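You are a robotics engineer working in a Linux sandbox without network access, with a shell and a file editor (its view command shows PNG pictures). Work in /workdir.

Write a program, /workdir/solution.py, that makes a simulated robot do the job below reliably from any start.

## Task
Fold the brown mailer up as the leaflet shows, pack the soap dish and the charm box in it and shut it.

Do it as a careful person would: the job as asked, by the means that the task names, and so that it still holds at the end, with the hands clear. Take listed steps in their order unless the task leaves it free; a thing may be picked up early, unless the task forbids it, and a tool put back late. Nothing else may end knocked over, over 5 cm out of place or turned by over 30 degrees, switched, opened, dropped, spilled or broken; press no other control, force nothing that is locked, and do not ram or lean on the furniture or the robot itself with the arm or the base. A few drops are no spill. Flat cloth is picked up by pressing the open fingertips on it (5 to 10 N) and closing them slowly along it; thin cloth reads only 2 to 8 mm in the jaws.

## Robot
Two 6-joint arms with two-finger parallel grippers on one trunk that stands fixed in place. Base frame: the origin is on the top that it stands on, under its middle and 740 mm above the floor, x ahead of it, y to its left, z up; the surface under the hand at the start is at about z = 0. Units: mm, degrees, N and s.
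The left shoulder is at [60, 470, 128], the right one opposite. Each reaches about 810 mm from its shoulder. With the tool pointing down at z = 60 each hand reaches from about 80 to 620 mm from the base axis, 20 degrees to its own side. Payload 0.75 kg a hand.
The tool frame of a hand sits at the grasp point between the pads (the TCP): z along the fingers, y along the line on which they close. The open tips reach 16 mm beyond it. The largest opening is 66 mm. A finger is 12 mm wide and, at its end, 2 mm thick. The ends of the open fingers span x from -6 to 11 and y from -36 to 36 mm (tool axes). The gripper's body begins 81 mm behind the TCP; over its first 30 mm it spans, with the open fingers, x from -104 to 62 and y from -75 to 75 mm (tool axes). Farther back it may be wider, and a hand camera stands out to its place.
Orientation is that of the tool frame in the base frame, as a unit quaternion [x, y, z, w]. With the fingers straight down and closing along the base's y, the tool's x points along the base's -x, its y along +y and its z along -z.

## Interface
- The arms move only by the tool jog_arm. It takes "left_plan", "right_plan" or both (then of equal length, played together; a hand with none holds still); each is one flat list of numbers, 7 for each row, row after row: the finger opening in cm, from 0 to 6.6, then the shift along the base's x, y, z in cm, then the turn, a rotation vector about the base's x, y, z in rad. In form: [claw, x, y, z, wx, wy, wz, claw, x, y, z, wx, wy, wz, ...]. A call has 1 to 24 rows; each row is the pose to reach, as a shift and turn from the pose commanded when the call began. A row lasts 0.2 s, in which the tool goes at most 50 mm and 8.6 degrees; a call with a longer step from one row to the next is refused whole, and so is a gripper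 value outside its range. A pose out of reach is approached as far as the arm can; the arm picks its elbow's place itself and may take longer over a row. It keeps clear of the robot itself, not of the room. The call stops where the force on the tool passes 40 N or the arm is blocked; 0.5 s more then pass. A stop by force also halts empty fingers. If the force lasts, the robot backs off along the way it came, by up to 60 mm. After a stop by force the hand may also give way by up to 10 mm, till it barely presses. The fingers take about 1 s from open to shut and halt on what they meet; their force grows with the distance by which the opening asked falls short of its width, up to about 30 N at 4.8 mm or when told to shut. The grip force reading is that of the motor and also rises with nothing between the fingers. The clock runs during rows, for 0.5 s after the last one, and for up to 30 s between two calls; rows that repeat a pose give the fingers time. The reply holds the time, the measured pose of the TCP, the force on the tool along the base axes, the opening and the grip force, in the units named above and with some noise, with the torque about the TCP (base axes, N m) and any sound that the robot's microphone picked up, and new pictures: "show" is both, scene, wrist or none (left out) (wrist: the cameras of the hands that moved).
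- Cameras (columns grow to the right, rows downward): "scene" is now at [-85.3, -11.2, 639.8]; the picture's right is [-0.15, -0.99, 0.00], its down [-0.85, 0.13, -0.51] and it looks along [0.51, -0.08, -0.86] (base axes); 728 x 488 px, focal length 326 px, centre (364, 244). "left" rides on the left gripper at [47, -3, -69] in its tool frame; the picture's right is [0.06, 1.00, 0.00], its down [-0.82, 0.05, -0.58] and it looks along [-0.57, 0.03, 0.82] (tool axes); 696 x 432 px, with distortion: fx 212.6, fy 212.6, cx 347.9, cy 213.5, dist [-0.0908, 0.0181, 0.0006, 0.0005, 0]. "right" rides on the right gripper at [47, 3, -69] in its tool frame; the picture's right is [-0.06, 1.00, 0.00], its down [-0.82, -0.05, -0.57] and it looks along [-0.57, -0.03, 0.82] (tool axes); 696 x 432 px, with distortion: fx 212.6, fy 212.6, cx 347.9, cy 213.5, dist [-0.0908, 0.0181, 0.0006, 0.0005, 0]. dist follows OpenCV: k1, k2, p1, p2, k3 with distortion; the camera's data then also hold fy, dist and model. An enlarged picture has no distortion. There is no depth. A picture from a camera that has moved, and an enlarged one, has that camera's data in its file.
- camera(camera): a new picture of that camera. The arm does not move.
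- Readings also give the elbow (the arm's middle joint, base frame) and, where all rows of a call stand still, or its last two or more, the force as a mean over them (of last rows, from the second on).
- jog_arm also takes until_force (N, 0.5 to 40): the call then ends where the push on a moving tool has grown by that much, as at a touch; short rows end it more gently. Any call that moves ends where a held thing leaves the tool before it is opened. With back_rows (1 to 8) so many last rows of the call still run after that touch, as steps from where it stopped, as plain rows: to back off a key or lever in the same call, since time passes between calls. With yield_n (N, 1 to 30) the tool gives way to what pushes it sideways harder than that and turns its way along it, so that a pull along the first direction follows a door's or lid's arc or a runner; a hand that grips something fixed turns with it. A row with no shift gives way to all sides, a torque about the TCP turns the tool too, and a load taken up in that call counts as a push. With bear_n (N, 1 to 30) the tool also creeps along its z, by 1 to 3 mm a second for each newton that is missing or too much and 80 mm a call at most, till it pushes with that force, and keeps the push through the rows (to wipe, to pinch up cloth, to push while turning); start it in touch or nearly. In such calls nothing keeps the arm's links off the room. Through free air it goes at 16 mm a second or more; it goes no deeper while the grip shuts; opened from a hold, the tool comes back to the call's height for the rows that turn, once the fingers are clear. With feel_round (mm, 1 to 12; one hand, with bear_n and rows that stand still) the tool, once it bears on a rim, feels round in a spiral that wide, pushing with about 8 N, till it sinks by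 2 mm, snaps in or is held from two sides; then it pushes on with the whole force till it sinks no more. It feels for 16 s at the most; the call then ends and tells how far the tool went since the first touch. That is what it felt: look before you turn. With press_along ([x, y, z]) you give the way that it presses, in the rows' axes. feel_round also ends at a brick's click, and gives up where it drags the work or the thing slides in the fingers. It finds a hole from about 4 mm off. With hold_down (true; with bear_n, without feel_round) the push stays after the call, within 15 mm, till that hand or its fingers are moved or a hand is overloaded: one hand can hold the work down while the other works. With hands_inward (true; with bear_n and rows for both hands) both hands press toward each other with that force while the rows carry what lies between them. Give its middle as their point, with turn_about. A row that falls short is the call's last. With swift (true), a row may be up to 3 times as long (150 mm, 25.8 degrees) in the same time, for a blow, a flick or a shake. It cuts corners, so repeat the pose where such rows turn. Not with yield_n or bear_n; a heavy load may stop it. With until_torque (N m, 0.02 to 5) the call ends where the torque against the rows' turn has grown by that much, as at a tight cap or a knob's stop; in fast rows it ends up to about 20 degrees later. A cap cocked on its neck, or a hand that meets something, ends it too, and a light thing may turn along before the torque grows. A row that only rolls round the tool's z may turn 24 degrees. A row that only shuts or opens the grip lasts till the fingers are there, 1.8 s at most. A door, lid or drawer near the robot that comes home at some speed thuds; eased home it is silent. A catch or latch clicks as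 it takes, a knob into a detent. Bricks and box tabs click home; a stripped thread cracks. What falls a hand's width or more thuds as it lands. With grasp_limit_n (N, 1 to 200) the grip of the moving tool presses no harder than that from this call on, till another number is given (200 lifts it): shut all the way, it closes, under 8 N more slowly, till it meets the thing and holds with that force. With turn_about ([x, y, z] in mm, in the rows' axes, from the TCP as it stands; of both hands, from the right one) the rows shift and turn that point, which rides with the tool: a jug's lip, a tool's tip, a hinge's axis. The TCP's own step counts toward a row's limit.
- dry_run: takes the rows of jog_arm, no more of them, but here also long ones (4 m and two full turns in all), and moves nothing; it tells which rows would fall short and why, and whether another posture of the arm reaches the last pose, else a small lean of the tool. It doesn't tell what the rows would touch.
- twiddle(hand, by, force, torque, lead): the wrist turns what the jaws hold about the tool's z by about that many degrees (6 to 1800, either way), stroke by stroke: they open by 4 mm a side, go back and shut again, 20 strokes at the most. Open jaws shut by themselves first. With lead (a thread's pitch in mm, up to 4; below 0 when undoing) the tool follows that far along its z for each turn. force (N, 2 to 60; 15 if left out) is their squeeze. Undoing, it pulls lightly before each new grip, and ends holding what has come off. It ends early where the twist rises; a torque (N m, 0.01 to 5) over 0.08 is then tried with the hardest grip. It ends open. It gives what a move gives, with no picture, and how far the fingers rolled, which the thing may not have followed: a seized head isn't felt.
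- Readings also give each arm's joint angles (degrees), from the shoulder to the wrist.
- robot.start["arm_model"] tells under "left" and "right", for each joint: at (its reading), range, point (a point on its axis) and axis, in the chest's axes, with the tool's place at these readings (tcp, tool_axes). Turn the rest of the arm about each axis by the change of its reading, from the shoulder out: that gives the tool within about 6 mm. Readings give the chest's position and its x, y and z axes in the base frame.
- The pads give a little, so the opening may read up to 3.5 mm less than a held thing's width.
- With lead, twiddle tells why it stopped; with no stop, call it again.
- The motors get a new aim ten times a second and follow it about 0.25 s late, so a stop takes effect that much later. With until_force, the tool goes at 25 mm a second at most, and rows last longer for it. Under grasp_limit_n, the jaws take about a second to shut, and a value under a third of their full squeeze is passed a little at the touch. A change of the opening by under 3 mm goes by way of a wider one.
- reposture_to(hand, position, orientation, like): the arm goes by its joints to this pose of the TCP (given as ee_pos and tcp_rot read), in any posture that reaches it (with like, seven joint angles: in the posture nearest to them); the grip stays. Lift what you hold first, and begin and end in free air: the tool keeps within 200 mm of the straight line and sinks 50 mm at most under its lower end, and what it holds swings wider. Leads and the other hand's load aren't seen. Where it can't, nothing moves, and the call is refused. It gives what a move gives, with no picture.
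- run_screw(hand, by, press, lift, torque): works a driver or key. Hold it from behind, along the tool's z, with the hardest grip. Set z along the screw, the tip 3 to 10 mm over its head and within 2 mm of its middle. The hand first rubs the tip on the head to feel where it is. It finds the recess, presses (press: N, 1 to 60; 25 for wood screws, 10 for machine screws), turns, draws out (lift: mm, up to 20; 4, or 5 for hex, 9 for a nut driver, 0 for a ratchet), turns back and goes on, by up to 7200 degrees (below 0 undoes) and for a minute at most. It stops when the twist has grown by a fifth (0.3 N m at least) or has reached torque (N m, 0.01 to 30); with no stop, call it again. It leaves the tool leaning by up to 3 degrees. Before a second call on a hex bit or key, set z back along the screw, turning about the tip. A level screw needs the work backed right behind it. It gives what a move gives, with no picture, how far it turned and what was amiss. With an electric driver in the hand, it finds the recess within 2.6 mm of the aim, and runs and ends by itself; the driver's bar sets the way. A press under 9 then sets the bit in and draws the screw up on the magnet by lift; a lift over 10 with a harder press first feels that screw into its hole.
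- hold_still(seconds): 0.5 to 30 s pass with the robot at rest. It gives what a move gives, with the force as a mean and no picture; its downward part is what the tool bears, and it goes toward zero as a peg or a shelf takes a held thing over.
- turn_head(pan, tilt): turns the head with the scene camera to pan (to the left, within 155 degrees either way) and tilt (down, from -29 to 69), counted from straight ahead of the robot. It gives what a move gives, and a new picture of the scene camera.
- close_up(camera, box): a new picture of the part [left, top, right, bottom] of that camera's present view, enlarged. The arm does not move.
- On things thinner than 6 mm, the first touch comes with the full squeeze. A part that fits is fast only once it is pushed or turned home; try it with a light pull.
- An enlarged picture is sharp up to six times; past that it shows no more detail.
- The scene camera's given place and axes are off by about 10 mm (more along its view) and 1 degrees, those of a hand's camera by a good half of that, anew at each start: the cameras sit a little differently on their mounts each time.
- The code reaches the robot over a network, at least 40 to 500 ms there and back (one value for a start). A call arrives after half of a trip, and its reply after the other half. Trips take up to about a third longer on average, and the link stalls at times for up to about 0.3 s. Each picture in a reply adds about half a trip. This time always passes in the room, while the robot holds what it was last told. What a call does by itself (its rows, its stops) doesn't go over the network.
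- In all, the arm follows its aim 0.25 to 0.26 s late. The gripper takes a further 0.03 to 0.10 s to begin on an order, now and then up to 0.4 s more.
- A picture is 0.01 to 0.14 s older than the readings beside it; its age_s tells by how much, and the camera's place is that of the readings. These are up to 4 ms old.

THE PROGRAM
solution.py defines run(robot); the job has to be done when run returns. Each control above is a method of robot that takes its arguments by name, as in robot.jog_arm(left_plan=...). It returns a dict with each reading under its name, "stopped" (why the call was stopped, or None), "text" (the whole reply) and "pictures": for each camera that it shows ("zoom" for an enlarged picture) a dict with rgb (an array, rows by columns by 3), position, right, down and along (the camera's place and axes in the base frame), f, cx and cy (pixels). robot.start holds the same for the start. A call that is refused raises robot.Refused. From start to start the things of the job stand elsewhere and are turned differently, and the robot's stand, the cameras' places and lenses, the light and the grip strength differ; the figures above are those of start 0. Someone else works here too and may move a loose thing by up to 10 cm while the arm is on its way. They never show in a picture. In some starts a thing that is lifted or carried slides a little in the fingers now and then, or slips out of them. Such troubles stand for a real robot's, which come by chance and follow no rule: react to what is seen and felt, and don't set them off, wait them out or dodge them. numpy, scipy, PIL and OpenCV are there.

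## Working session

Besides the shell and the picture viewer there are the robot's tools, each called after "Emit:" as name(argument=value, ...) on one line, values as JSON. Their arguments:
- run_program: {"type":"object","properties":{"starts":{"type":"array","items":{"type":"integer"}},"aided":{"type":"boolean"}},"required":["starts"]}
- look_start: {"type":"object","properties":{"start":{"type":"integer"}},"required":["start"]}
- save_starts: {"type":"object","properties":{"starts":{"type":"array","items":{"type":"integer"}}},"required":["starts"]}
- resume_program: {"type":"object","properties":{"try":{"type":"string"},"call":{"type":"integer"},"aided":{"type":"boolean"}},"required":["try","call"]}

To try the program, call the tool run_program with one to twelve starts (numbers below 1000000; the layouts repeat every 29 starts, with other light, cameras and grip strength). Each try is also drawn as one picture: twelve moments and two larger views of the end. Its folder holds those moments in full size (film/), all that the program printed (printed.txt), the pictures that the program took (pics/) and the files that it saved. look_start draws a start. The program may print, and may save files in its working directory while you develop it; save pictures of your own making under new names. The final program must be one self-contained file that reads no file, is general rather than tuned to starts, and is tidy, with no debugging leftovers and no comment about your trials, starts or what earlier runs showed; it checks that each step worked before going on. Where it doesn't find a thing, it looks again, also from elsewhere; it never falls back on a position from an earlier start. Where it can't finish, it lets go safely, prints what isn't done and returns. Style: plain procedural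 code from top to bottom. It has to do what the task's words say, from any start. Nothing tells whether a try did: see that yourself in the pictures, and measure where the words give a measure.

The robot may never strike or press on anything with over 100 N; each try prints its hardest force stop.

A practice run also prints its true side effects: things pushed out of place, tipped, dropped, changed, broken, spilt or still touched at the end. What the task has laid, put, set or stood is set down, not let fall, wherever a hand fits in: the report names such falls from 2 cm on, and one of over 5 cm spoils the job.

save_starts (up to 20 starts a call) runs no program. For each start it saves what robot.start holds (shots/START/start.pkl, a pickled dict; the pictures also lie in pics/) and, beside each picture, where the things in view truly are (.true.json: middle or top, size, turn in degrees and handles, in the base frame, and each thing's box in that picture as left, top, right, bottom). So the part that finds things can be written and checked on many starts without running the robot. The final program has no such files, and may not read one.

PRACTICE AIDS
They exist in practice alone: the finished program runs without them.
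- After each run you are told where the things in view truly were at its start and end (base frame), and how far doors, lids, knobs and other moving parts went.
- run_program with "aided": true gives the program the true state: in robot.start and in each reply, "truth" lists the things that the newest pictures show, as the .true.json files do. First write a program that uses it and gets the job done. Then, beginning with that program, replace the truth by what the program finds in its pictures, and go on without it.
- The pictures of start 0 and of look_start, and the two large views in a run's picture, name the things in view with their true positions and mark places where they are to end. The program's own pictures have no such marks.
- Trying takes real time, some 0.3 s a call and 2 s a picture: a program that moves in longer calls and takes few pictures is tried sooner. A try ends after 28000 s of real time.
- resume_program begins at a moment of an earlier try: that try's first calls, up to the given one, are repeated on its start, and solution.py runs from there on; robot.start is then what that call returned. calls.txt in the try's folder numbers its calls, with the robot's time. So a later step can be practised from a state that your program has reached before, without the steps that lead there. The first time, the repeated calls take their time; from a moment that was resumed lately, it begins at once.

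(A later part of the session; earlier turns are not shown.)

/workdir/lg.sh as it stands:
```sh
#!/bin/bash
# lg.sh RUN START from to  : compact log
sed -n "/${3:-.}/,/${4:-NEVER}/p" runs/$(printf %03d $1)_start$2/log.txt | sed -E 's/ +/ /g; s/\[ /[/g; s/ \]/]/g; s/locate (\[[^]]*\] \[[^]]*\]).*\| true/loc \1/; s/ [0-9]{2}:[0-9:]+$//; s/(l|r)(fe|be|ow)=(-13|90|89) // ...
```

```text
truly, parts that move: brown mailer left inner wall turns from 90 (shut) to 0 (open) degrees: 0 at the start, 0 to 108.9 on the way, 98 at the end; brown mailer left wall top turns from 90 (shut) to 0 (open) degrees: 0 at the start, 0 to 91 on the way, 81.3 at the end; brown mailer left front ear turns from 90 (shut) to 0 (open) degrees: -0 at the start, -32.8 to 150.6 on the way, 89.5 at the end; brown mailer left outer wall turns from 90 (shut) to 0 (open) degrees: -0 at the start, -0 to 90.4 on the way, 89.6 at the end; brown mailer right front ear turns from 90 (shut) to 0 (open) degrees: -0 at the start, -32.8 to 153.9 on the way, 89.5 at the end; brown mailer front wall turns from 90 (shut) to 0 (open) degrees: 0 at the start, 0 to 149.8 on the way, 90.4 at the end; brown mailer left back ear turns from 90 (shut) to 0 (open) degrees: 0 at the start, -27.8 to 145.1 on the way, 89.5 at the end; brown mailer right outer wall turns from 90 (shut) to 0 (open) degrees: -0 at the start, -0 to 90.4 on the way, 89.5 at the end
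The job is not done: the lid would not stay shut.

start 27: the program ran to its end; ended at 818 s after 439 calls; force stops 0; side effects: none; picture: runs/088_start27/film.png
truly, at the start (base frame, mm): brown mailer middle [210.0, -53.0, 2.0], turned 116.0 degrees; soap dish middle [90.0, 328.0, 9.0], turned -17.0 degrees; brown mailer inside top [206.0, -55.0, 3.0], turned 116.0 degrees; charm box middle [195.0, -324.0, 9.0], turned -4.0 degrees; brown mailer front wall middle [287.0, -16.0, 2.0], turned to 0.0 degrees (shut 90.0, open 0.0); brown mailer right front ear middle [237.0, 83.0, 2.0], turned to -0.0 degrees (shut 90.0, open 0.0); brown mailer left front ear middle [334.0, -115.0, 2.0], turned to -0.0 degrees (shut 90.0, open 0.0); brown mailer right outer wall middle [158.0, 53.0, 2.0], turned to -0.0 degrees (shut 90.0, open 0.0); brown mailer left inner wall middle [290.0, -218.0, 2.0], turned to 0.0 degrees (shut 90.0, open 0.0); brown mailer left wall top middle [276.0, -189.0, 2.0], turned to 0.0 degrees (shut 90.0, open 0.0); brown mailer right wall top middle [143.0, 82.0, 2.0], turned to 0.0 degrees (shut 90.0, open 0.0); brown mailer left outer wall middle [262.0, -159.0, 2.0], turned to -0.0 degrees (shut 90.0, open 0.0); brown mailer right inner wall middle [129.0, 111.0, 2.0], turned to 0.0 degrees (shut 90.0, open 0.0); brown mailer left back ear middle [182.0, -189.0, 2.0], turned to 0.0 degrees (shut 90.0, open 0.0); brown mailer back wall middle [132.0, -91.0, 2.0], turned to -0.0 degrees (shut 90.0, open 0.0); brown mailer right back ear middle [85.0, 8.0, 2.0], turned to 0.0 degrees (shut 90.0, open 0.0)
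truly, at the end (base frame, mm): brown mailer middle [232.0, -3.0, 2.0], turned 90.0 degrees; brown mailer left wall top middle [233.0, -88.0, 61.0], turned to 80.7 degrees (shut 90.0, open 0.0); brown mailer right wall top middle [232.0, 82.0, 61.0], turned to 82.6 degrees (shut 90.0, open 0.0); brown mailer left outer wall middle [233.0, -92.0, 31.0], turned to 89.6 degrees (shut 90.0, open 0.0); brown mailer right outer wall middle [232.0, 86.0, 31.0], turned to 89.6 degrees (shut 90.0, open 0.0); brown mailer left inner wall middle [233.0, -84.0, 33.0], turned to 98.5 degrees (shut 90.0, open 0.0); brown mailer left lid wing middle [232.0, -77.0, 37.0], turned to 97.5 degrees (shut 90.0, open 0.0); brown mailer right inner wall middle [232.0, 78.0, 32.0], turned to 96.7 degrees (shut 90.0, open 0.0); brown mailer right lid wing middle [231.0, 70.0, 37.0], turned to 99.5 degrees (shut 90.0, open 0.0); brown mailer lid middle [232.0, -3.0, 58.0], turned to 91.1 degrees (shut 90.0, open 0.0); brown mailer front wall middle [289.0, -3.0, 31.0], turned to 89.1 degrees (shut 90.0, open 0.0); brown mailer back wall middle [176.0, -3.0, 31.0], turned to 91.3 degrees (shut 90.0, open 0.0)
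truly, parts that move: brown mailer front wall turns from 90 (shut) to 0 (open) degrees: 0 at the start, -0.6 to 150.8 on the way, 89.1 at the end; brown mailer right front ear turns from 90 (shut) to 0 (open) degrees: -0 at the start, -37.4 to 150.8 on the way, 89.5 at the end; brown mailer left front ear turns from 90 (shut) to 0 (open) degrees: -0 at the start, -37.4 to 153.7 on the way, 89.5 at the end; brown mailer right outer wall turns from 90 (shut) to 0 (open) degrees: -0 at the start, -0 to 90.4 on the way, 89.6 at the end; brown mailer left inner wall turns from 90 (shut) to 0 (open) degrees: 0 at the start, 0 to 110.6 on the way, 98.5 at the end; brown mailer left wall top turns from 90 (shut) to 0 (open) degrees: 0 at the start, 0 to 90.9 on the way, 80.7 at the end; brown mailer right wall top turns from 90 (shut) to 0 (open) degrees: 0 at the start, 0 to 98.2 on the way, 82.6 at the end; brown mailer left outer wall turns from 90 (shut) to 0 (open) degrees: -0 at the start, -0.1 to 90.4 on the way, 89.6 at the end
The mailer is folded, packed and shut.

start 28: the program ran to its end; ended at 850 s after 441 calls; force stops 0; side effects: none; picture: runs/088_start28/film.png
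truly, at the start (base frame, mm): brown mailer middle [178.0, -16.0, 2.0], turned 91.0 degrees; soap dish middle [198.0, 345.0, 9.0], turned 22.0 degrees; brown mailer inside top [174.0, -16.0, 3.0], turned 91.0 degrees; charm box middle [119.0, -292.0, 9.0], turned -164.0 degrees; brown mailer left front ear middle [264.0, -124.0, 2.0], turned to -0.0 degrees (shut 90.0, open 0.0); brown mailer right front ear middle [261.0, 95.0, 2.0], turned to -0.0 degrees (shut 90.0, open 0.0); brown mailer left inner wall middle [181.0, -199.0, 2.0], turned to 0.0 degrees (shut 90.0, open 0.0); brown mailer right wall top middle [176.0, 135.0, 2.0], turned to 0.0 degrees (shut 90.0, open 0.0); brown mailer right inner wall middle [175.0, 167.0, 2.0], turned to 0.0 degrees (shut 90.0, open 0.0); brown mailer left wall top middle [180.0, -167.0, 2.0], turned to 0.0 degrees (shut 90.0, open 0.0); brown mailer right outer wall middle [176.0, 102.0, 2.0], turned to -0.0 degrees (shut 90.0, open 0.0); brown mailer left outer wall middle [180.0, -134.0, 2.0], turned to -0.0 degrees (shut 90.0, open 0.0); brown mailer front wall middle [264.0, -15.0, 2.0], turned to 0.0 degrees (shut 90.0, open 0.0); brown mailer right back ear middle [92.0, 93.0, 2.0], turned to 0.0 degrees (shut 90.0, open 0.0); brown mailer left back ear middle [95.0, -127.0, 2.0], turned to 0.0 degrees (shut 90.0, open 0.0); brown mailer back wall middle [92.0, -17.0, 2.0], turned to -0.0 degrees (shut 90.0, open 0.0)
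truly, at the end (base frame, mm): brown mailer middle [220.0, 20.0, 2.0], turned 87.0 degrees; soap dish middle [214.0, -19.0, 12.0], turned -1.0 degrees; charm box middle [217.0, 53.0, 12.0], turned 176.0 degrees; brown mailer right lid wing middle [220.0, 94.0, 76.0], turned to 96.1 degrees (shut 90.0, open 0.0); brown mailer right wall top middle [225.0, 105.0, 61.0], turned to 82.3 degrees (shut 90.0, open 0.0); brown mailer left wall top middle [216.0, -66.0, 61.0], turned to 82.1 degrees (shut 90.0, open 0.0); brown mailer left lid wing middle [211.0, -54.0, 76.0], turned to 98.0 degrees (shut 90.0, open 0.0); brown mailer right outer wall middle [226.0, 108.0, 31.0], turned to 89.6 degrees (shut 90.0, open 0.0); brown mailer left front ear middle [247.0, -67.0, 29.0], turned to 89.5 degrees (shut 90.0, open 0.0); brown mailer right inner wall middle [225.0, 101.0, 32.0], turned to 96.9 degrees (shut 90.0, open 0.0); brown mailer right back ear middle [191.0, 107.0, 32.0], turned to 89.5 degrees (shut 90.0, open 0.0); brown mailer left outer wall middle [215.0, -69.0, 31.0], turned to 89.6 degrees (shut 90.0, open 0.0); brown mailer tuck flap middle [267.0, 17.0, 141.0], turned to -3.4 degrees (shut 90.0, open 0.0); brown mailer left inner wall middle [216.0, -62.0, 32.0], turned to 97.2 degrees (shut 90.0, open 0.0); brown mailer lid middle [202.0, 21.0, 92.0], turned to 60.0 degrees (shut 90.0, open 0.0); brown mailer front wall middle [277.0, 16.0, 31.0], turned to 90.5 degrees (shut 90.0, open 0.0)
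truly, parts that move: brown mailer left front ear turns from 90 (shut) to 0 (open) degrees: -0 at the start, -29.3 to 155.4 on the way, 89.5 at the end; brown mailer right front ear turns from 90 (shut) to 0 (open) degrees: -0 at the start, -29.3 to 150.3 on the way, 89.5 at the end; brown mailer left inner wall turns from 90 (shut) to 0 (open) degrees: 0 at the start, 0 to 109.5 on the way, 97.2 at the end; brown mailer right wall top turns from 90 (shut) to 0 (open) degrees: 0 at the start, 0 to 97.7 on the way, 82.3 at the end; brown mailer right inner wall turns from 90 (shut) to 0 (open) degrees: 0 at the start, 0 to 110.4 on the way, 96.9 at the end; brown mailer left wall top turns from 90 (shut) to 0 (open) degrees: 0 at the start, 0 to 90.8 on the way, 82.1 at the end; brown mailer right outer wall turns from 90 (shut) to 0 (open) degrees: -0 at the start, -0 to 90.5 on the way, 89.6 at the end; brown mailer left outer wall turns from 90 (shut) to 0 (open) degrees: -0 at the start, -0 to 90.4 on the way, 89.6 at the end
The job is not done: the lid would not stay shut.

start 40: the program ran to its end; ended at 871 s after 438 calls; force stops 0; side effects: none; picture: runs/088_start40/film.png
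truly, at the start (base frame, mm): brown mailer middle [165.0, -61.0, 2.0], turned 62.0 degrees; soap dish middle [177.0, 260.0, 9.0], turned 11.0 degrees; brown mailer inside top [161.0, -59.0, 3.0], turned 62.0 degrees; charm box middle [150.0, -346.0, 9.0], turned -155.0 degrees; brown mailer right front ear middle [291.0, -3.0, 2.0], turned to -0.0 degrees (shut 90.0, open 0.0); brown mailer right inner wall middle [250.0, 102.0, 2.0], turned to 0.0 degrees (shut 90.0, open 0.0); brown mailer right wall top middle [235.0, 73.0, 2.0], turned to 0.0 degrees (shut 90.0, open 0.0); brown mailer right outer wall middle [220.0, 44.0, 2.0], turned to -0.0 degrees (shut 90.0, open 0.0); brown mailer front wall middle [241.0, -100.0, 2.0], turned to 0.0 degrees (shut 90.0, open 0.0); brown mailer right back ear middle [141.0, 76.0, 2.0], turned to 0.0 degrees (shut 90.0, open 0.0); brown mailer back wall middle [89.0, -21.0, 2.0], turned to -0.0 degrees (shut 90.0, open 0.0); brown mailer left front ear middle [189.0, -197.0, 2.0], turned to -0.0 degrees (shut 90.0, open 0.0); brown mailer right lid wing middle [59.0, 106.0, 2.0], turned to 0.0 degrees (shut 90.0, open 0.0); brown mailer left outer wall middle [110.0, -165.0, 2.0], turned to -0.0 degrees (shut 90.0, open 0.0); brown mailer lid middle [14.0, 19.0, 2.0], turned to -0.0 degrees (shut 90.0, open 0.0); brown mailer left wall top middle [95.0, -194.0, 2.0], turned to -0.0 degrees (shut 90.0, open 0.0)
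truly, at the end (base frame, mm): brown mailer middle [223.0, 3.0, 2.0], turned 90.0 degrees; brown mailer left wall top middle [223.0, -83.0, 61.0], turned to 81.5 degrees (shut 90.0, open 0.0); brown mailer right wall top middle [222.0, 88.0, 61.0], turned to 81.3 degrees (shut 90.0, open 0.0); brown mailer left outer wall middle [223.0, -86.0, 31.0], turned to 89.6 degrees (shut 90.0, open 0.0); brown mailer right outer wall middle [222.0, 91.0, 31.0], turned to 89.6 degrees (shut 90.0, open 0.0); brown mailer left inner wall middle [223.0, -79.0, 33.0], turned to 97.7 degrees (shut 90.0, open 0.0); brown mailer right inner wall middle [222.0, 84.0, 33.0], turned to 97.9 degrees (shut 90.0, open 0.0); brown mailer left lid wing middle [223.0, -70.0, 37.0], turned to 101.8 degrees (shut 90.0, open 0.0); brown mailer right lid wing middle [222.0, 77.0, 37.0], turned to 98.1 degrees (shut 90.0, open 0.0); brown mailer lid middle [223.0, 3.0, 58.0], turned to 91.1 degrees (shut 90.0, open 0.0); brown mailer front wall middle [280.0, 3.0, 31.0], turned to 88.2 degrees (shut 90.0, open 0.0); brown mailer back wall middle [167.0, 2.0, 31.0], turned to 91.3 degrees (shut 90.0, open 0.0)
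truly, parts that move: brown mailer right front ear turns from 90 (shut) to 0 (open) degrees: -0 at the start, -33.8 to 153.2 on the way, 89.5 at the end; brown mailer right inner wall turns from 90 (shut) to 0 (open) degrees: 0 at the start, 0 to 110.4 on the way, 97.9 at the end; brown mailer right wall top turns from 90 (shut) to 0 (open) degrees: 0 at the start, 0 to 98.1 on the way, 81.3 at the end; brown mailer right outer wall turns from 90 (shut) to 0 (open) degrees: -0 at the start, -0.1 to 90.4 on the way, 89.6 at the end; brown mailer front wall turns from 90 (shut) to 0 (open) degrees: 0 at the start, 0 to 150 on the way, 88.2 at the end; brown mailer right back ear turns from 90 (shut) to 0 (open) degrees: 0 at the start, -25.2 to 149.1 on the way, 89.5 at the end; brown mailer back wall turns from 90 (shut) to 0 (open) degrees: -0 at the start, -0.4 to 146.9 on the way, 91.3 at the end; brown mailer left front ear turns from 90 (shut) to 0 (open) degrees: -0 at the start, -33.8 to 151.8 on the way, 89.5 at the end
The mailer is folded, packed and shut.

start 12: the program ran to its end; ended at 935 s after 504 calls; force stops 4, the hardest at 40 N; side effects: none; picture: runs/088_start12/film.png
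truly, at the start (base frame, mm): brown mailer middle [191.0, -39.0, 2.0], turned 57.0 degrees; soap dish middle [35.0, 268.0, 9.0], turned 16.0 degrees; brown mailer inside top [187.0, -37.0, 3.0], turned 57.0 degrees; charm box middle [276.0, -264.0, 9.0], turned 170.0 degrees; brown mailer right inner wall middle [289.0, 115.0, 2.0], turned to 0.0 degrees (shut 90.0, open 0.0); brown mailer right wall top middle [272.0, 88.0, 2.0], turned to 0.0 degrees (shut 90.0, open 0.0); brown mailer right front ear middle [321.0, 8.0, 2.0], turned to -0.0 degrees (shut 90.0, open 0.0); brown mailer right outer wall middle [254.0, 60.0, 2.0], turned to -0.0 degrees (shut 90.0, open 0.0); brown mailer right back ear middle [178.0, 99.0, 2.0], turned to 0.0 degrees (shut 90.0, open 0.0); brown mailer front wall middle [263.0, -85.0, 2.0], turned to 0.0 degrees (shut 90.0, open 0.0); brown mailer left front ear middle [203.0, -177.0, 2.0], turned to -0.0 degrees (shut 90.0, open 0.0); brown mailer back wall middle [118.0, 7.0, 2.0], turned to -0.0 degrees (shut 90.0, open 0.0); brown mailer right lid wing middle [99.0, 136.0, 2.0], turned to 0.0 degrees (shut 90.0, open 0.0); brown mailer left outer wall middle [127.0, -139.0, 2.0], turned to -0.0 degrees (shut 90.0, open 0.0); brown mailer left wall top middle [110.0, -166.0, 2.0], turned to 0.0 degrees (shut 90.0, open 0.0); brown mailer lid middle [47.0, 52.0, 2.0], turned to -0.0 degrees (shut 90.0, open 0.0)
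truly, at the end (base frame, mm): brown mailer middle [216.0, 7.0, 2.0], turned 89.0 degrees; soap dish middle [210.0, -30.0, 12.0], turned 0.0 degrees; charm box middle [210.0, 43.0, 12.0], turned 176.0 degrees; brown mailer left lid wing middle [217.0, -68.0, 75.0], turned to 94.1 degrees (shut 90.0, open 0.0); brown mailer left wall top middle [214.0, -78.0, 61.0], turned to 83.0 degrees (shut 90.0, open 0.0); brown mailer right lid wing middle [220.0, 83.0, 75.0], turned to 94.8 degrees (shut 90.0, open 0.0); brown mailer right wall top middle [217.0, 93.0, 61.0], turned to 82.0 degrees (shut 90.0, open 0.0); brown mailer left front ear middle [245.0, -78.0, 29.0], turned to 89.5 degrees (shut 90.0, open 0.0); brown mailer left outer wall middle [214.0, -81.0, 31.0], turned to 89.6 degrees (shut 90.0, open 0.0); brown mailer right outer wall middle [217.0, 96.0, 31.0], turned to 89.6 degrees (shut 90.0, open 0.0); brown mailer left inner wall middle [214.0, -74.0, 32.0], turned to 96.3 degrees (shut 90.0, open 0.0); brown mailer right inner wall middle [217.0, 89.0, 32.0], turned to 97.3 degrees (shut 90.0, open 0.0); brown mailer tuck flap middle [276.0, 6.0, 117.0], turned to 50.0 degrees (shut 90.0, open 0.0); brown mailer lid middle [206.0, 8.0, 92.0], turned to 53.7 degrees (shut 90.0, open 0.0); brown mailer front wall middle [272.0, 6.0, 31.0], turned to 91.3 degrees (shut 90.0, open 0.0); brown mailer back wall middle [160.0, 8.0, 31.0], turned to 91.3 degrees (shut 90.0, open 0.0)
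truly, parts that move: brown mailer right inner wall turns from 90 (shut) to 0 (open) degrees: 0 at the start, 0 to 109.7 on the way, 97.3 at the end; brown mailer right wall top turns from 90 (shut) to 0 (open) degrees: 0 at the start, 0 to 98.2 on the way, 82 at the end; brown mailer right front ear turns from 90 (shut) to 0 (open) degrees: -0 at the start, -29.3 to 154.9 on the way, 89.5 at the end; brown mailer right outer wall turns from 90 (shut) to 0 (open) degrees: -0 at the start, -0 to 90.4 on the way, 89.6 at the end; brown mailer right back ear turns from 90 (shut) to 0 (open) degrees: 0 at the start, -24.7 to 148.2 on the way, 89.5 at the end; brown mailer front wall turns from 90 (shut) to 0 (open) degrees: 0 at the start, 0 to 149 on the way, 91.3 at the end; brown mailer left front ear turns from 90 (shut) to 0 (open) degrees: -0 at the start, -29.3 to 152.4 on the way, 89.5 at the end; brown mailer back wall turns from 90 (shut) to 0 (open) degrees: -0 at the start, -0.1 to 146.8 on the way, 91.3 at the end
The job is not done: the lid would not stay shut.

start 47: the program ran to its end; ended at 728 s after 409 calls; force stops 0; side effects: none; picture: runs/088_start47/film.png
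truly, at the start (base frame, mm): brown mailer middle [202.0, 54.0, 2.0], turned 74.0 degrees; soap dish middle [138.0, 315.0, 9.0], turned -55.0 degrees; brown mailer inside top [198.0, 56.0, 3.0], turned 74.0 degrees; charm box middle [88.0, -287.0, 9.0], turned 49.0 degrees; brown mailer left front ear middle [253.0, -74.0, 2.0], turned to -0.0 degrees (shut 90.0, open 0.0); brown mailer front wall middle [284.0, 31.0, 2.0], turned to 0.0 degrees (shut 90.0, open 0.0); brown mailer left outer wall middle [169.0, -59.0, 2.0], turned to -0.0 degrees (shut 90.0, open 0.0); brown mailer left wall top middle [160.0, -91.0, 2.0], turned to 0.0 degrees (shut 90.0, open 0.0); brown mailer left inner wall middle [151.0, -122.0, 2.0], turned to 0.0 degrees (shut 90.0, open 0.0); brown mailer right inner wall middle [252.0, 231.0, 2.0], turned to 0.0 degrees (shut 90.0, open 0.0); brown mailer right wall top middle [243.0, 199.0, 2.0], turned to 0.0 degrees (shut 90.0, open 0.0); brown mailer right front ear middle [313.0, 137.0, 2.0], turned to -0.0 degrees (shut 90.0, open 0.0); brown mailer right outer wall middle [234.0, 168.0, 2.0], turned to -0.0 degrees (shut 90.0, open 0.0); brown mailer left back ear middle [90.0, -28.0, 2.0], turned to 0.0 degrees (shut 90.0, open 0.0); brown mailer back wall middle [119.0, 78.0, 2.0], turned to -0.0 degrees (shut 90.0, open 0.0); brown mailer right back ear middle [151.0, 183.0, 2.0], turned to 0.0 degrees (shut 90.0, open 0.0)
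truly, at the end (base frame, mm): brown mailer middle [241.0, 3.0, 2.0], turned 91.0 degrees; brown mailer left wall top middle [242.0, -82.0, 61.0], turned to 80.9 degrees (shut 90.0, open 0.0); brown mailer right wall top middle [239.0, 88.0, 61.0], turned to 83.8 degrees (shut 90.0, open 0.0); brown mailer left outer wall middle [242.0, -86.0, 31.0], turned to 89.6 degrees (shut 90.0, open 0.0); brown mailer left inner wall middle [242.0, -79.0, 33.0], turned to 98.3 degrees (shut 90.0, open 0.0); brown mailer right outer wall middle [239.0, 91.0, 31.0], turned to 89.6 degrees (shut 90.0, open 0.0); brown mailer left lid wing middle [241.0, -71.0, 37.0], turned to 98.2 degrees (shut 90.0, open 0.0); brown mailer right inner wall middle [239.0, 84.0, 32.0], turned to 95.5 degrees (shut 90.0, open 0.0); brown mailer right lid wing middle [239.0, 75.0, 37.0], turned to 102.0 degrees (shut 90.0, open 0.0); brown mailer lid middle [240.0, 3.0, 58.0], turned to 91.1 degrees (shut 90.0, open 0.0); brown mailer front wall middle [298.0, 4.0, 31.0], turned to 89.1 degrees (shut 90.0, open 0.0); brown mailer back wall middle [185.0, 2.0, 31.0], turned to 91.3 degrees (shut 90.0, open 0.0)
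truly, parts that move: brown mailer left front ear turns from 90 (shut) to 0 (open) degrees: -0 at the start, -35.5 to 156.1 on the way, 89.5 at the end; brown mailer front wall turns from 90 (shut) to 0 (open) degrees: 0 at the start, 0 to 150.4 on the way, 89.1 at the end; brown mailer left outer wall turns from 90 (shut) to 0 (open) degrees: -0 at the start, -0 to 90.5 on the way, 89.6 at the end; brown mailer left wall top turns from 90 (shut) to 0 (open) degrees: 0 at the start, 0 to 91.3 on the way, 80.9 at the end; brown mailer left inner wall turns from 90 (shut) to 0 (open) degrees: 0 at the start, 0 to 110 on the way, 98.3 at the end; brown mailer right inner wall turns from 90 (shut) to 0 (open) degrees: 0 at the start, 0 to 100.8 on the way, 95.5 at the end; brown mailer right wall top turns from 90 (shut) to 0 (open) degrees: 0 at the start, 0 to 98.3 on the way, 83.8 at the end; brown mailer right front ear turns from 90 (shut) to 0 (open) degrees: -0 at the start, -35.5 to 151.7 on the way, 89.5 at the end
The mailer is folded, packed and shut.

start 49: the program ran to its end; ended at 809 s after 408 calls; force stops 0; side effects: none; picture: runs/088_start49/film.png
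truly, at the start (base frame, mm): brown mailer middle [222.0, 25.0, 2.0], turned 105.0 degrees; soap dish middle [24.0, 261.0, 9.0], turned -27.0 degrees; brown mailer inside top [218.0, 24.0, 3.0], turned 105.0 degrees; charm box middle [76.0, -277.0, 9.0], turned -158.0 degrees; brown mailer left front ear middle [333.0, -59.0, 2.0], turned to -0.0 degrees (shut 90.0, open 0.0); brown mailer left outer wall middle [253.0, -89.0, 2.0], turned to -0.0 degrees (shut 90.0, open 0.0); brown mailer left wall top middle [262.0, -121.0, 2.0], turned to 0.0 degrees (shut 90.0, open 0.0); brown mailer left inner wall middle [270.0, -152.0, 2.0], turned to 0.0 degrees (shut 90.0, open 0.0); brown mailer right front ear middle [275.0, 153.0, 2.0], turned to -0.0 degrees (shut 90.0, open 0.0); brown mailer front wall middle [305.0, 47.0, 2.0], turned to 0.0 degrees (shut 90.0, open 0.0); brown mailer right outer wall middle [191.0, 139.0, 2.0], turned to -0.0 degrees (shut 90.0, open 0.0); brown mailer left back ear middle [169.0, -103.0, 2.0], turned to 0.0 degrees (shut 90.0, open 0.0); brown mailer right wall top middle [183.0, 170.0, 2.0], turned to 0.0 degrees (shut 90.0, open 0.0); brown mailer right inner wall middle [174.0, 202.0, 2.0], turned to 0.0 degrees (shut 90.0, open 0.0); brown mailer back wall middle [139.0, 2.0, 2.0], turned to -0.0 degrees (shut 90.0, open 0.0); brown mailer right back ear middle [112.0, 109.0, 2.0], turned to 0.0 degrees (shut 90.0, open 0.0)
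truly, at the end (base frame, mm): brown mailer middle [214.0, 1.0, 2.0], turned 93.0 degrees; brown mailer left wall top middle [218.0, -84.0, 61.0], turned to 83.3 degrees (shut 90.0, open 0.0); brown mailer right wall top middle [210.0, 86.0, 61.0], turned to 82.8 degrees (shut 90.0, open 0.0); brown mailer left outer wall middle [218.0, -87.0, 31.0], turned to 89.6 degrees (shut 90.0, open 0.0); brown mailer left inner wall middle [218.0, -80.0, 32.0], turned to 96.0 degrees (shut 90.0, open 0.0); brown mailer right outer wall middle [210.0, 89.0, 31.0], turned to 89.6 degrees (shut 90.0, open 0.0); brown mailer left lid wing middle [216.0, -72.0, 37.0], turned to 100.9 degrees (shut 90.0, open 0.0); brown mailer right inner wall middle [210.0, 82.0, 32.0], turned to 96.4 degrees (shut 90.0, open 0.0); brown mailer right lid wing middle [210.0, 74.0, 37.0], turned to 100.2 degrees (shut 90.0, open 0.0); brown mailer lid middle [213.0, 1.0, 58.0], turned to 91.4 degrees (shut 90.0, open 0.0); brown mailer front wall middle [271.0, 4.0, 31.0], turned to 89.4 degrees (shut 90.0, open 0.0); brown mailer back wall middle [158.0, -2.0, 31.0], turned to 91.0 degrees (shut 90.0, open 0.0)
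truly, parts that move: brown mailer left front ear turns from 90 (shut) to 0 (open) degrees: -0 at the start, -34.8 to 151.9 on the way, 89.5 at the end; brown mailer left outer wall turns from 90 (shut) to 0 (open) degrees: -0 at the start, -0 to 90.4 on the way, 89.6 at the end; brown mailer left wall top turns from 90 (shut) to 0 (open) degrees: 0 at the start, 0 to 98.1 on the way, 83.3 at the end; brown mailer left inner wall turns from 90 (shut) to 0 (open) degrees: 0 at the start, 0 to 102.2 on the way, 96 at the end; brown mailer right front ear turns from 90 (shut) to 0 (open) degrees: -0 at the start, -34.8 to 152.2 on the way, 89.5 at the end; brown mailer front wall turns from 90 (shut) to 0 (open) degrees: 0 at the start, 0 to 150.2 on the way, 89.4 at the end; brown mailer right outer wall turns from 90 (shut) to 0 (open) degrees: -0 at the start, -0 to 90.4 on the way, 89.6 at the end; brown mailer left back ear turns from 90 (shut) to 0 (open) degrees: 0 at the start, -20.9 to 146.1 on the way, 89.5 at the end
The mailer is folded, packed and shut.

start 50: the program ran to its end; ended at 770 s after 435 calls; force stops 1, the hardest at 40 N; side effects: none; picture: runs/088_start50/film.png
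truly, at the start (base frame, mm): brown mailer middle [184.0, -60.0, 2.0], turned 93.0 degrees; soap dish middle [159.0, 315.0, 9.0], turned -133.0 degrees; brown mailer inside top [180.0, -60.0, 3.0], turned 93.0 degrees; charm box middle [254.0, -395.0, 9.0], turned 120.0 degrees; brown mailer right front ear middle [263.0, 54.0, 2.0], turned to -0.0 degrees (shut 90.0, open 0.0); brown mailer front wall middle [270.0, -56.0, 2.0], turned to 0.0 degrees (shut 90.0, open 0.0); brown mailer right outer wall middle [178.0, 58.0, 2.0], turned to -0.0 degrees (shut 90.0, open 0.0); brown mailer right wall top middle [176.0, 90.0, 2.0], turned to 0.0 degrees (shut 90.0, open 0.0); brown mailer right inner wall middle [175.0, 123.0, 2.0], turned to 0.0 degrees (shut 90.0, open 0.0); brown mailer left front ear middle [275.0, -165.0, 2.0], turned to -0.0 degrees (shut 90.0, open 0.0); brown mailer left wall top middle [192.0, -211.0, 2.0], turned to 0.0 degrees (shut 90.0, open 0.0); brown mailer left outer wall middle [191.0, -178.0, 2.0], turned to -0.0 degrees (shut 90.0, open 0.0); brown mailer left inner wall middle [194.0, -243.0, 2.0], turned to 0.0 degrees (shut 90.0, open 0.0); brown mailer right back ear middle [94.0, 45.0, 2.0], turned to 0.0 degrees (shut 90.0, open 0.0); brown mailer back wall middle [98.0, -65.0, 2.0], turned to -0.0 degrees (shut 90.0, open 0.0); brown mailer left back ear middle [106.0, -174.0, 2.0], turned to 0.0 degrees (shut 90.0, open 0.0)
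truly, at the end (base frame, mm): brown mailer middle [233.0, 6.0, 2.0], turned 92.0 degrees; brown mailer left wall top middle [236.0, -79.0, 61.0], turned to 80.1 degrees (shut 90.0, open 0.0); brown mailer right wall top middle [229.0, 91.0, 61.0], turned to 81.6 degrees (shut 90.0, open 0.0); brown mailer left outer wall middle [236.0, -82.0, 31.0], turned to 89.6 degrees (shut 90.0, open 0.0); brown mailer right outer wall middle [229.0, 94.0, 31.0], turned to 89.6 degrees (shut 90.0, open 0.0); brown mailer left inner wall middle [236.0, -75.0, 33.0], turned to 99.1 degrees (shut 90.0, open 0.0); brown mailer right inner wall middle [229.0, 87.0, 33.0], turned to 97.6 degrees (shut 90.0, open 0.0); brown mailer left lid wing middle [235.0, -67.0, 37.0], turned to 101.1 degrees (shut 90.0, open 0.0); brown mailer right lid wing middle [229.0, 80.0, 37.0], turned to 97.7 degrees (shut 90.0, open 0.0); brown mailer lid middle [232.0, 6.0, 58.0], turned to 91.1 degrees (shut 90.0, open 0.0); brown mailer front wall middle [289.0, 8.0, 31.0], turned to 89.1 degrees (shut 90.0, open 0.0); brown mailer tuck flap middle [286.0, 8.0, 30.0], turned to 88.5 degrees (shut 90.0, open 0.0); brown mailer back wall middle [177.0, 4.0, 31.0], turned to 91.3 degrees (shut 90.0, open 0.0)
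truly, parts that move: brown mailer right front ear turns from 90 (shut) to 0 (open) degrees: -0 at the start, -30.3 to 152.2 on the way, 89.5 at the end; brown mailer front wall turns from 90 (shut) to 0 (open) degrees: 0 at the start, 0 to 149.2 on the way, 89.1 at the end; brown mailer right outer wall turns from 90 (shut) to 0 (open) degrees: -0 at the start, -0 to 90.4 on the way, 89.6 at the end; brown mailer right wall top turns from 90 (shut) to 0 (open) degrees: 0 at the start, 0 to 97.4 on the way, 81.6 at the end; brown mailer right inner wall turns from 90 (shut) to 0 (open) degrees: 0 at the start, -0.1 to 109.4 on the way, 97.6 at the end; brown mailer left front ear turns from 90 (shut) to 0 (open) degrees: -0 at the start, -30.3 to 151.4 on the way, 89.5 at the end; brown mailer left wall top turns from 90 (shut) to 0 (open) degrees: 0 at the start, 0 to 90.5 on the way, 80.1 at the end; brown mailer left outer wall turns from 90 (shut) to 0 (open) degrees: -0 at the start, -0 to 90.4 on the way, 89.6 at the end
The mailer is folded, packed and shut.
```

```bash
cd /workdir && cat > lid.sh <<'E'
#!/bin/bash
W=220 ./lg.sh $1 $2 "${3:- holding }" "${4:-pressed}" | sed -E 's/(liw|riw|lwt|rwt|llwg|rlwg|fw|Z)=[0-9]+ //g; s/l\[[789][0-9. -]*\] (F\[[-0-9 ]*\])w0 /\1/; s/\[\(.*//; s/stopped in (row [0-9]+).*hand\): (the [a-z]+).*/STOP \1 \2/' | grep -v MARK | cut -c1-100
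E
chmod +x lid.sh; for s in 24 26 28 12; do echo == $s; ./lid.sh 88 $s | head -24; done
```

```text
== 24
 472 holding F[3 1 17]bw=84 
 475 grip F[2 0 18]r[9.4 60.5 199.] F[2 2 0]w2 bw=84 l=8 
 476 30 F[2 -1 17]r[9.2 44.5 195.8] F[2 1 0]w2 bw=84 l=9 tf=25 
 477 60 F[2 0 18]r[9.8 38. 185.6] F[2 1 0]w2 bw=84 l=6 tf=58 
 478 84 F[0 -1 17]r[9.9 47.9 173.4] F[-4 -1 0]w2 bw=84 tf=90 
 480 tuck F[1 0 17]r[35.5 -0.3 214.] F[3 2 0]w30 bw=84 tf=52 
 484 (1, 56) F[1 0 17]r[9.4 25.5 191.9] F[1 0 3]w46 bw=84 tf=76 
 485 (4, 75) F[1 0 17]r[9.4 16.2 179.6] F[0 0 3]w46 bw=84 l=4 tf=87 
 486 (8, 95) F[1 0 17]r[9.1 4.9 174.7] F[5 -1 14]w46 bw=84 l=9 tf=87 
 487 (10, 108) F[1 0 18]r[10. -0.4 174.6] F[7 -2 20]w46 bw=84 l=12 tf=86 
 488 (11, 116) F[1 0 18]r[9.5 -1.8 174.5] F[9 -2 21]w45 bw=84 l=13 tf=86 
 489 pinched F[1 0 18]r[8.7 21.7 172.6] F[6 -3 20]w35 bw=84 l=16 tf=83 
 490 16 F[2 0 19]r[9.1 -10.2 165.5] F[4 -4 15]w34 bw=84 l=24 tf=80 
 491 25 F[0 0 18]r[9.1 -27.5 155.6] F[2 -5 14]w33 bw=84 l=35 tf=76 
 492 37 F[-1 0 18]r[9.1 -44.8 139.5] F[-2 -8 11]w33 l=46 tf=74 
 493 50 F[-2 2 16]r[9.7 -39.8 103.7] F[0 -1 3]w33 l=67 tf=57 
 494 60 F[-3 1 16]r[11.2 -43.7 83.6] F[1 -1 2]w34 l=74 tf=57 
 495 68 F[-1 2 16]r[12.1 -44.7 67.6] F[3 1 1]w34 l=81 tf=59 
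 496 68 F[-1 1 15]r[11.6 -16.5 89.8] F[-1 -3 1]w50 l=82 tf=54 
 497 72 F[-1 1 16]r[11.2 -16.4 83.6] F[0 -2 0]w62 l=85 tf=53 
 498 80 F[-1 2 16]r[10.5 -20. 74.5] F[-1 -2 1]w62 l=89 tf=53 
 499 88 F[-1 2 16]r[9.5 -22.4 70.9] F[3 -2 8]w62 l=91 tf=44 
 500 pressed F[-1 2 17]r[9.6 -23. 69.3] F[1 -1 17]w62 l=92 tf=35 
== 26
 377 holding F[3 1 17]bw=84 
 382 grip F[2 0 17]r[11.9 61.1 194.] F[2 1 4]w2 bw=84 l=6 
 383 30 F[2 1 17]r[11.7 42.6 191.5] F[1 1 -2]w2 bw=84 l=10 tf=23 
 384 60 F[2 1 17]r[12. 38.7 183.2] F[3 1 0]w2 bw=84 l=7 tf=57 
 385 84 F[0 1 17]r[11.5 46.4 172.8] F[-1 -1 2]w2 bw=84 tf=87 
 387 tuck F[2 1 16]r[37.4 -1.2 210.] F[3 3 0]w30 bw=84 tf=50 
 391 (1, 56) F[0 0 16]r[11.9 26.1 194.2] F[0 0 2]w46 bw=84 tf=50 
 392 (4, 75) F[2 -1 16]r[10.7 16.5 181.8] F[-1 0 1]w46 bw=84 l=2 tf=51 
 393 (8, 95) F[0 1 16]r[9.5 7.7 174.9] F[2 0 10]w46 bw=84 l=10 tf=51 
 394 (10, 108) F[1 0 16]r[10.1 3.6 172.4] F[3 -1 14]w46 bw=84 l=12 tf=51 
 395 (11, 116) F[2 0 16]r[10.4 2.3 172.5] F[5 -1 19]w46 bw=84 l=13 tf=51 
 396 pinched F[1 0 16]r[10.1 25.8 172.] F[5 -1 17]w43 bw=84 l=13 tf=51 
 397 16 F[1 0 17]r[10.4 -12.7 165.1] F[6 -2 13]w43 bw=84 l=22 tf=47 
 398 25 F[1 0 17]r[10.4 -28.9 155.9] F[4 -3 13]w43 bw=84 l=31 tf=41 
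 399 37 F[0 1 16]r[10.7 -46.2 140.9] F[-1 -6 12]w43 l=43 tf=34 
 400 50 F[0 2 15]r[12.1 -60.5 116.3] F[-2 -6 10]w42 l=57 tf=29 
 401 60 F[0 1 14]r[17.6 -58.6 91.6] F[3 -4 5]w34 l=72 tf=17 
 402 68 F[1 1 16]r[18. -59.9 76.2] F[3 -3 3]w34 l=78 tf=19 
 403 68 F[1 0 17]r[15.3 -23.2 93.7] F[-1 -4 2]w50 l=81 tf=24 
 404 72 F[0 0 17]r[11.3 -16.6 88.1] F[-2 -1 2]w62 l=84 tf=31 
 405 80 F[0 0 16]r[11.2 -18.3 81.6] F[0 -1 5]w63 l=87 tf=31 
 406 88 F[1 2 16]r[11.3 -19.1 80.5] F[8 4 14]w63 l=87 tf=31 
 407 pressed F[0 0 17]r[11.4 -20.8 78.9] F[9 2 22]w63 l=86 tf=31 
== 28
 402 holding F[6 2 21]bw=84 rbe=91 rfe=91 
 406 grip F[3 1 18]r[10.4 62.5 197.5] F[1 1 2]w2 bw=84 l=7 rbe=91 rfe=91 
 407 30 F[2 1 19]r[11.1 42.6 194.] F[2 2 0]w2 bw=84 l=10 rbe=91 rfe=91 tf=24 
 408 60 F[2 1 19]r[11.7 37.2 183.9] F[4 2 0]w2 bw=84 l=7 rbe=91 rfe=91 tf=57 
 409 84 F[2 1 19]r[12. 46.2 172.1] F[0 -1 0]w2 bw=84 rbe=91 rfe=91 tf=88 
 411 tuck F[3 1 20]r[36.5 -2. 212.7] F[4 3 0]w30 bw=84 rfe=91 tf=51 
 413 (1, 56) F[2 1 19]r[10.5 24.1 191.5] F[0 0 2]w46 bw=84 rfe=91 tf=51 
 414 (4, 75) F[2 1 18]r[10. 15.7 179.6] F[0 1 1]w46 bw=84 l=3 rfe=91 tf=52 
 415 (8, 95) F[2 0 19]r[9.1 5.3 174.5] F[3 0 11]w46 bw=84 l=11 rfe=91 tf=52 
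 416 (10, 108) F[3 1 19]r[8.7 0.6 171.3] F[5 -2 16]w46 bw=85 l=14 rbe=91 rfe=91 tf=51 
 417 (11, 116) F[3 0 19]r[9.1 -1.4 171.2] F[6 -2 20]w46 bw=85 l=15 rbe=91 rfe=91 tf=51 
 418 pinched F[3 1 21]r[8.5 20.6 170.6] F[6 -3 19]w44 bw=85 l=16 rbe=91 rfe=91 tf=49 
 419 16 F[3 1 19]r[8.7 -14. 163.6] F[3 -1 13]w43 bw=85 l=23 rbe=91 rfe=91 tf=48 
 420 25 F[3 2 19]r[8.8 -28.4 155.2] F[2 -4 14]w43 bw=85 l=31 rbe=91 rfe=91 tf=43 
 421 37 F[2 0 19]r[9. -47.8 138.] F[-2 -6 11]w43 bw=84 l=45 rbe=91 rfe=91 tf=35 
 422 50 F[2 2 17]r[15. -56.8 109.8] F[0 -5 6]w35 l=64 tf=17 
 423 60 F[1 2 17]r[17.7 -59. 87.9] F[3 -4 4]w35 l=73 tf=18 
 424 68 F[0 1 20]r[18.3 -60. 72.7] F[4 -2 2]w35 l=79 tf=21 
 425 68 F[1 1 18]r[15. -23.6 91.2] F[0 -4 2]w51 l=82 tf=19 
 426 72 F[1 1 19]r[9.9 -16.6 85.6] F[-2 -1 1]w62 l=84 tf=34 
 427 80 F[0 0 19]r[10. -18.4 74.5] F[-1 -1 0]w62 l=91 tf=34 
 428 88 F[0 0 17]r[9.5 -19.7 70.1] F[3 2 6]w62 l=93 tf=29 
 429 pressed F[1 2 18]r[9.5 -20. 65.2] F[3 1 15]w62 l=95 
== 12
 464 holding F[1 0 17]bw=91 
 467 grip F[0 1 16]r[8.4 59.1 199.] F[2 -1 -2]w2 bw=91 l=-3 
 468 30 F[0 1 17]r[8.3 39.6 196.2] F[-1 -1 0]w2 bw=91 tf=24 
 469 60 F[1 1 16]r[8.3 34.7 186.8] F[-2 0 0]w2 bw=90 l=-2 tf=58 
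 470 84 F[0 1 17]r[8.1 44.7 174.7] F[-3 -2 2]w2 bw=86 l=-2 tf=89 
 472 tuck F[-1 1 17]r[34.4 -1.8 212.] F[0 1 -2]w30 bw=86 tf=51 
 476 (1, 56) F[0 1 16]r[8.7 25.1 197.2] F[0 1 2]w46 bw=86 l=5 tf=56 
 477 (4, 75) F[0 0 16]r[8.7 14.3 186.7] F[-2 -1 3]w46 bw=86 l=8 tf=70 
 478 (8, 95) F[0 1 16]r[8.6 4.9 172.8] F[0 0 4]w46 bw=86 l=11 tf=85 
 479 (10, 108) F[0 0 16]r[8.6 3.5 163.3] F[-1 0 3]w46 bw=86 l=12 tf=97 
 480 (11, 116) F[2 1 18]r[8.8 3.5 159.6] F[-1 0 3]w46 bw=87 l=13 tf=102 
 481 pinched F[1 0 16]r[8.7 28.1 158.8] F[0 -1 6]w37 bw=87 l=11 tf=107 
 482 16 F[0 1 16]r[8.8 -1.3 151.3] F[2 1 0]w35 bw=91 l=12 tf=112 
 483 25 F[0 1 15]r[8.7 -15.7 144.5] F[4 1 3]w35 bw=91 l=21 tf=108 
 484 37 F[1 0 16]r[8.5 -32.1 131.3] F[1 0 5]w35 bw=91 l=34 tf=103 
 485 50 F[0 2 15]r[8.6 -45.7 111.4] F[0 -1 4]w35 l=47 tf=101 
 486 60 F[1 1 16]r[8.6 -52.9 93.2] F[0 -2 3]w35 l=57 tf=101 
 487 68 F[1 1 16]r[8.5 -54.2 84.8] F[4 -1 9]w34 l=61 tf=102 
 488 68 F[1 2 15]r[9.7 -19.7 97.5] F[-2 -2 3]w51 l=66 tf=84 
 489 72 F[0 0 16]r[8.4 -15.8 93.5] F[-1 0 2]w63 l=68 tf=62 
 490 80 F[1 0 17]r[8.6 -19.1 82.5] F[-2 0 2]w63 l=76 tf=62 
 491 88 F[0 2 17]r[8.3 -21. 73.9] F[1 1 3]w62 l=83 tf=62 
 492 pressed F[0 2 16]r[8.2 -21.7 68.5] F[0 0 13]w63 l=86 tf=47 
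```

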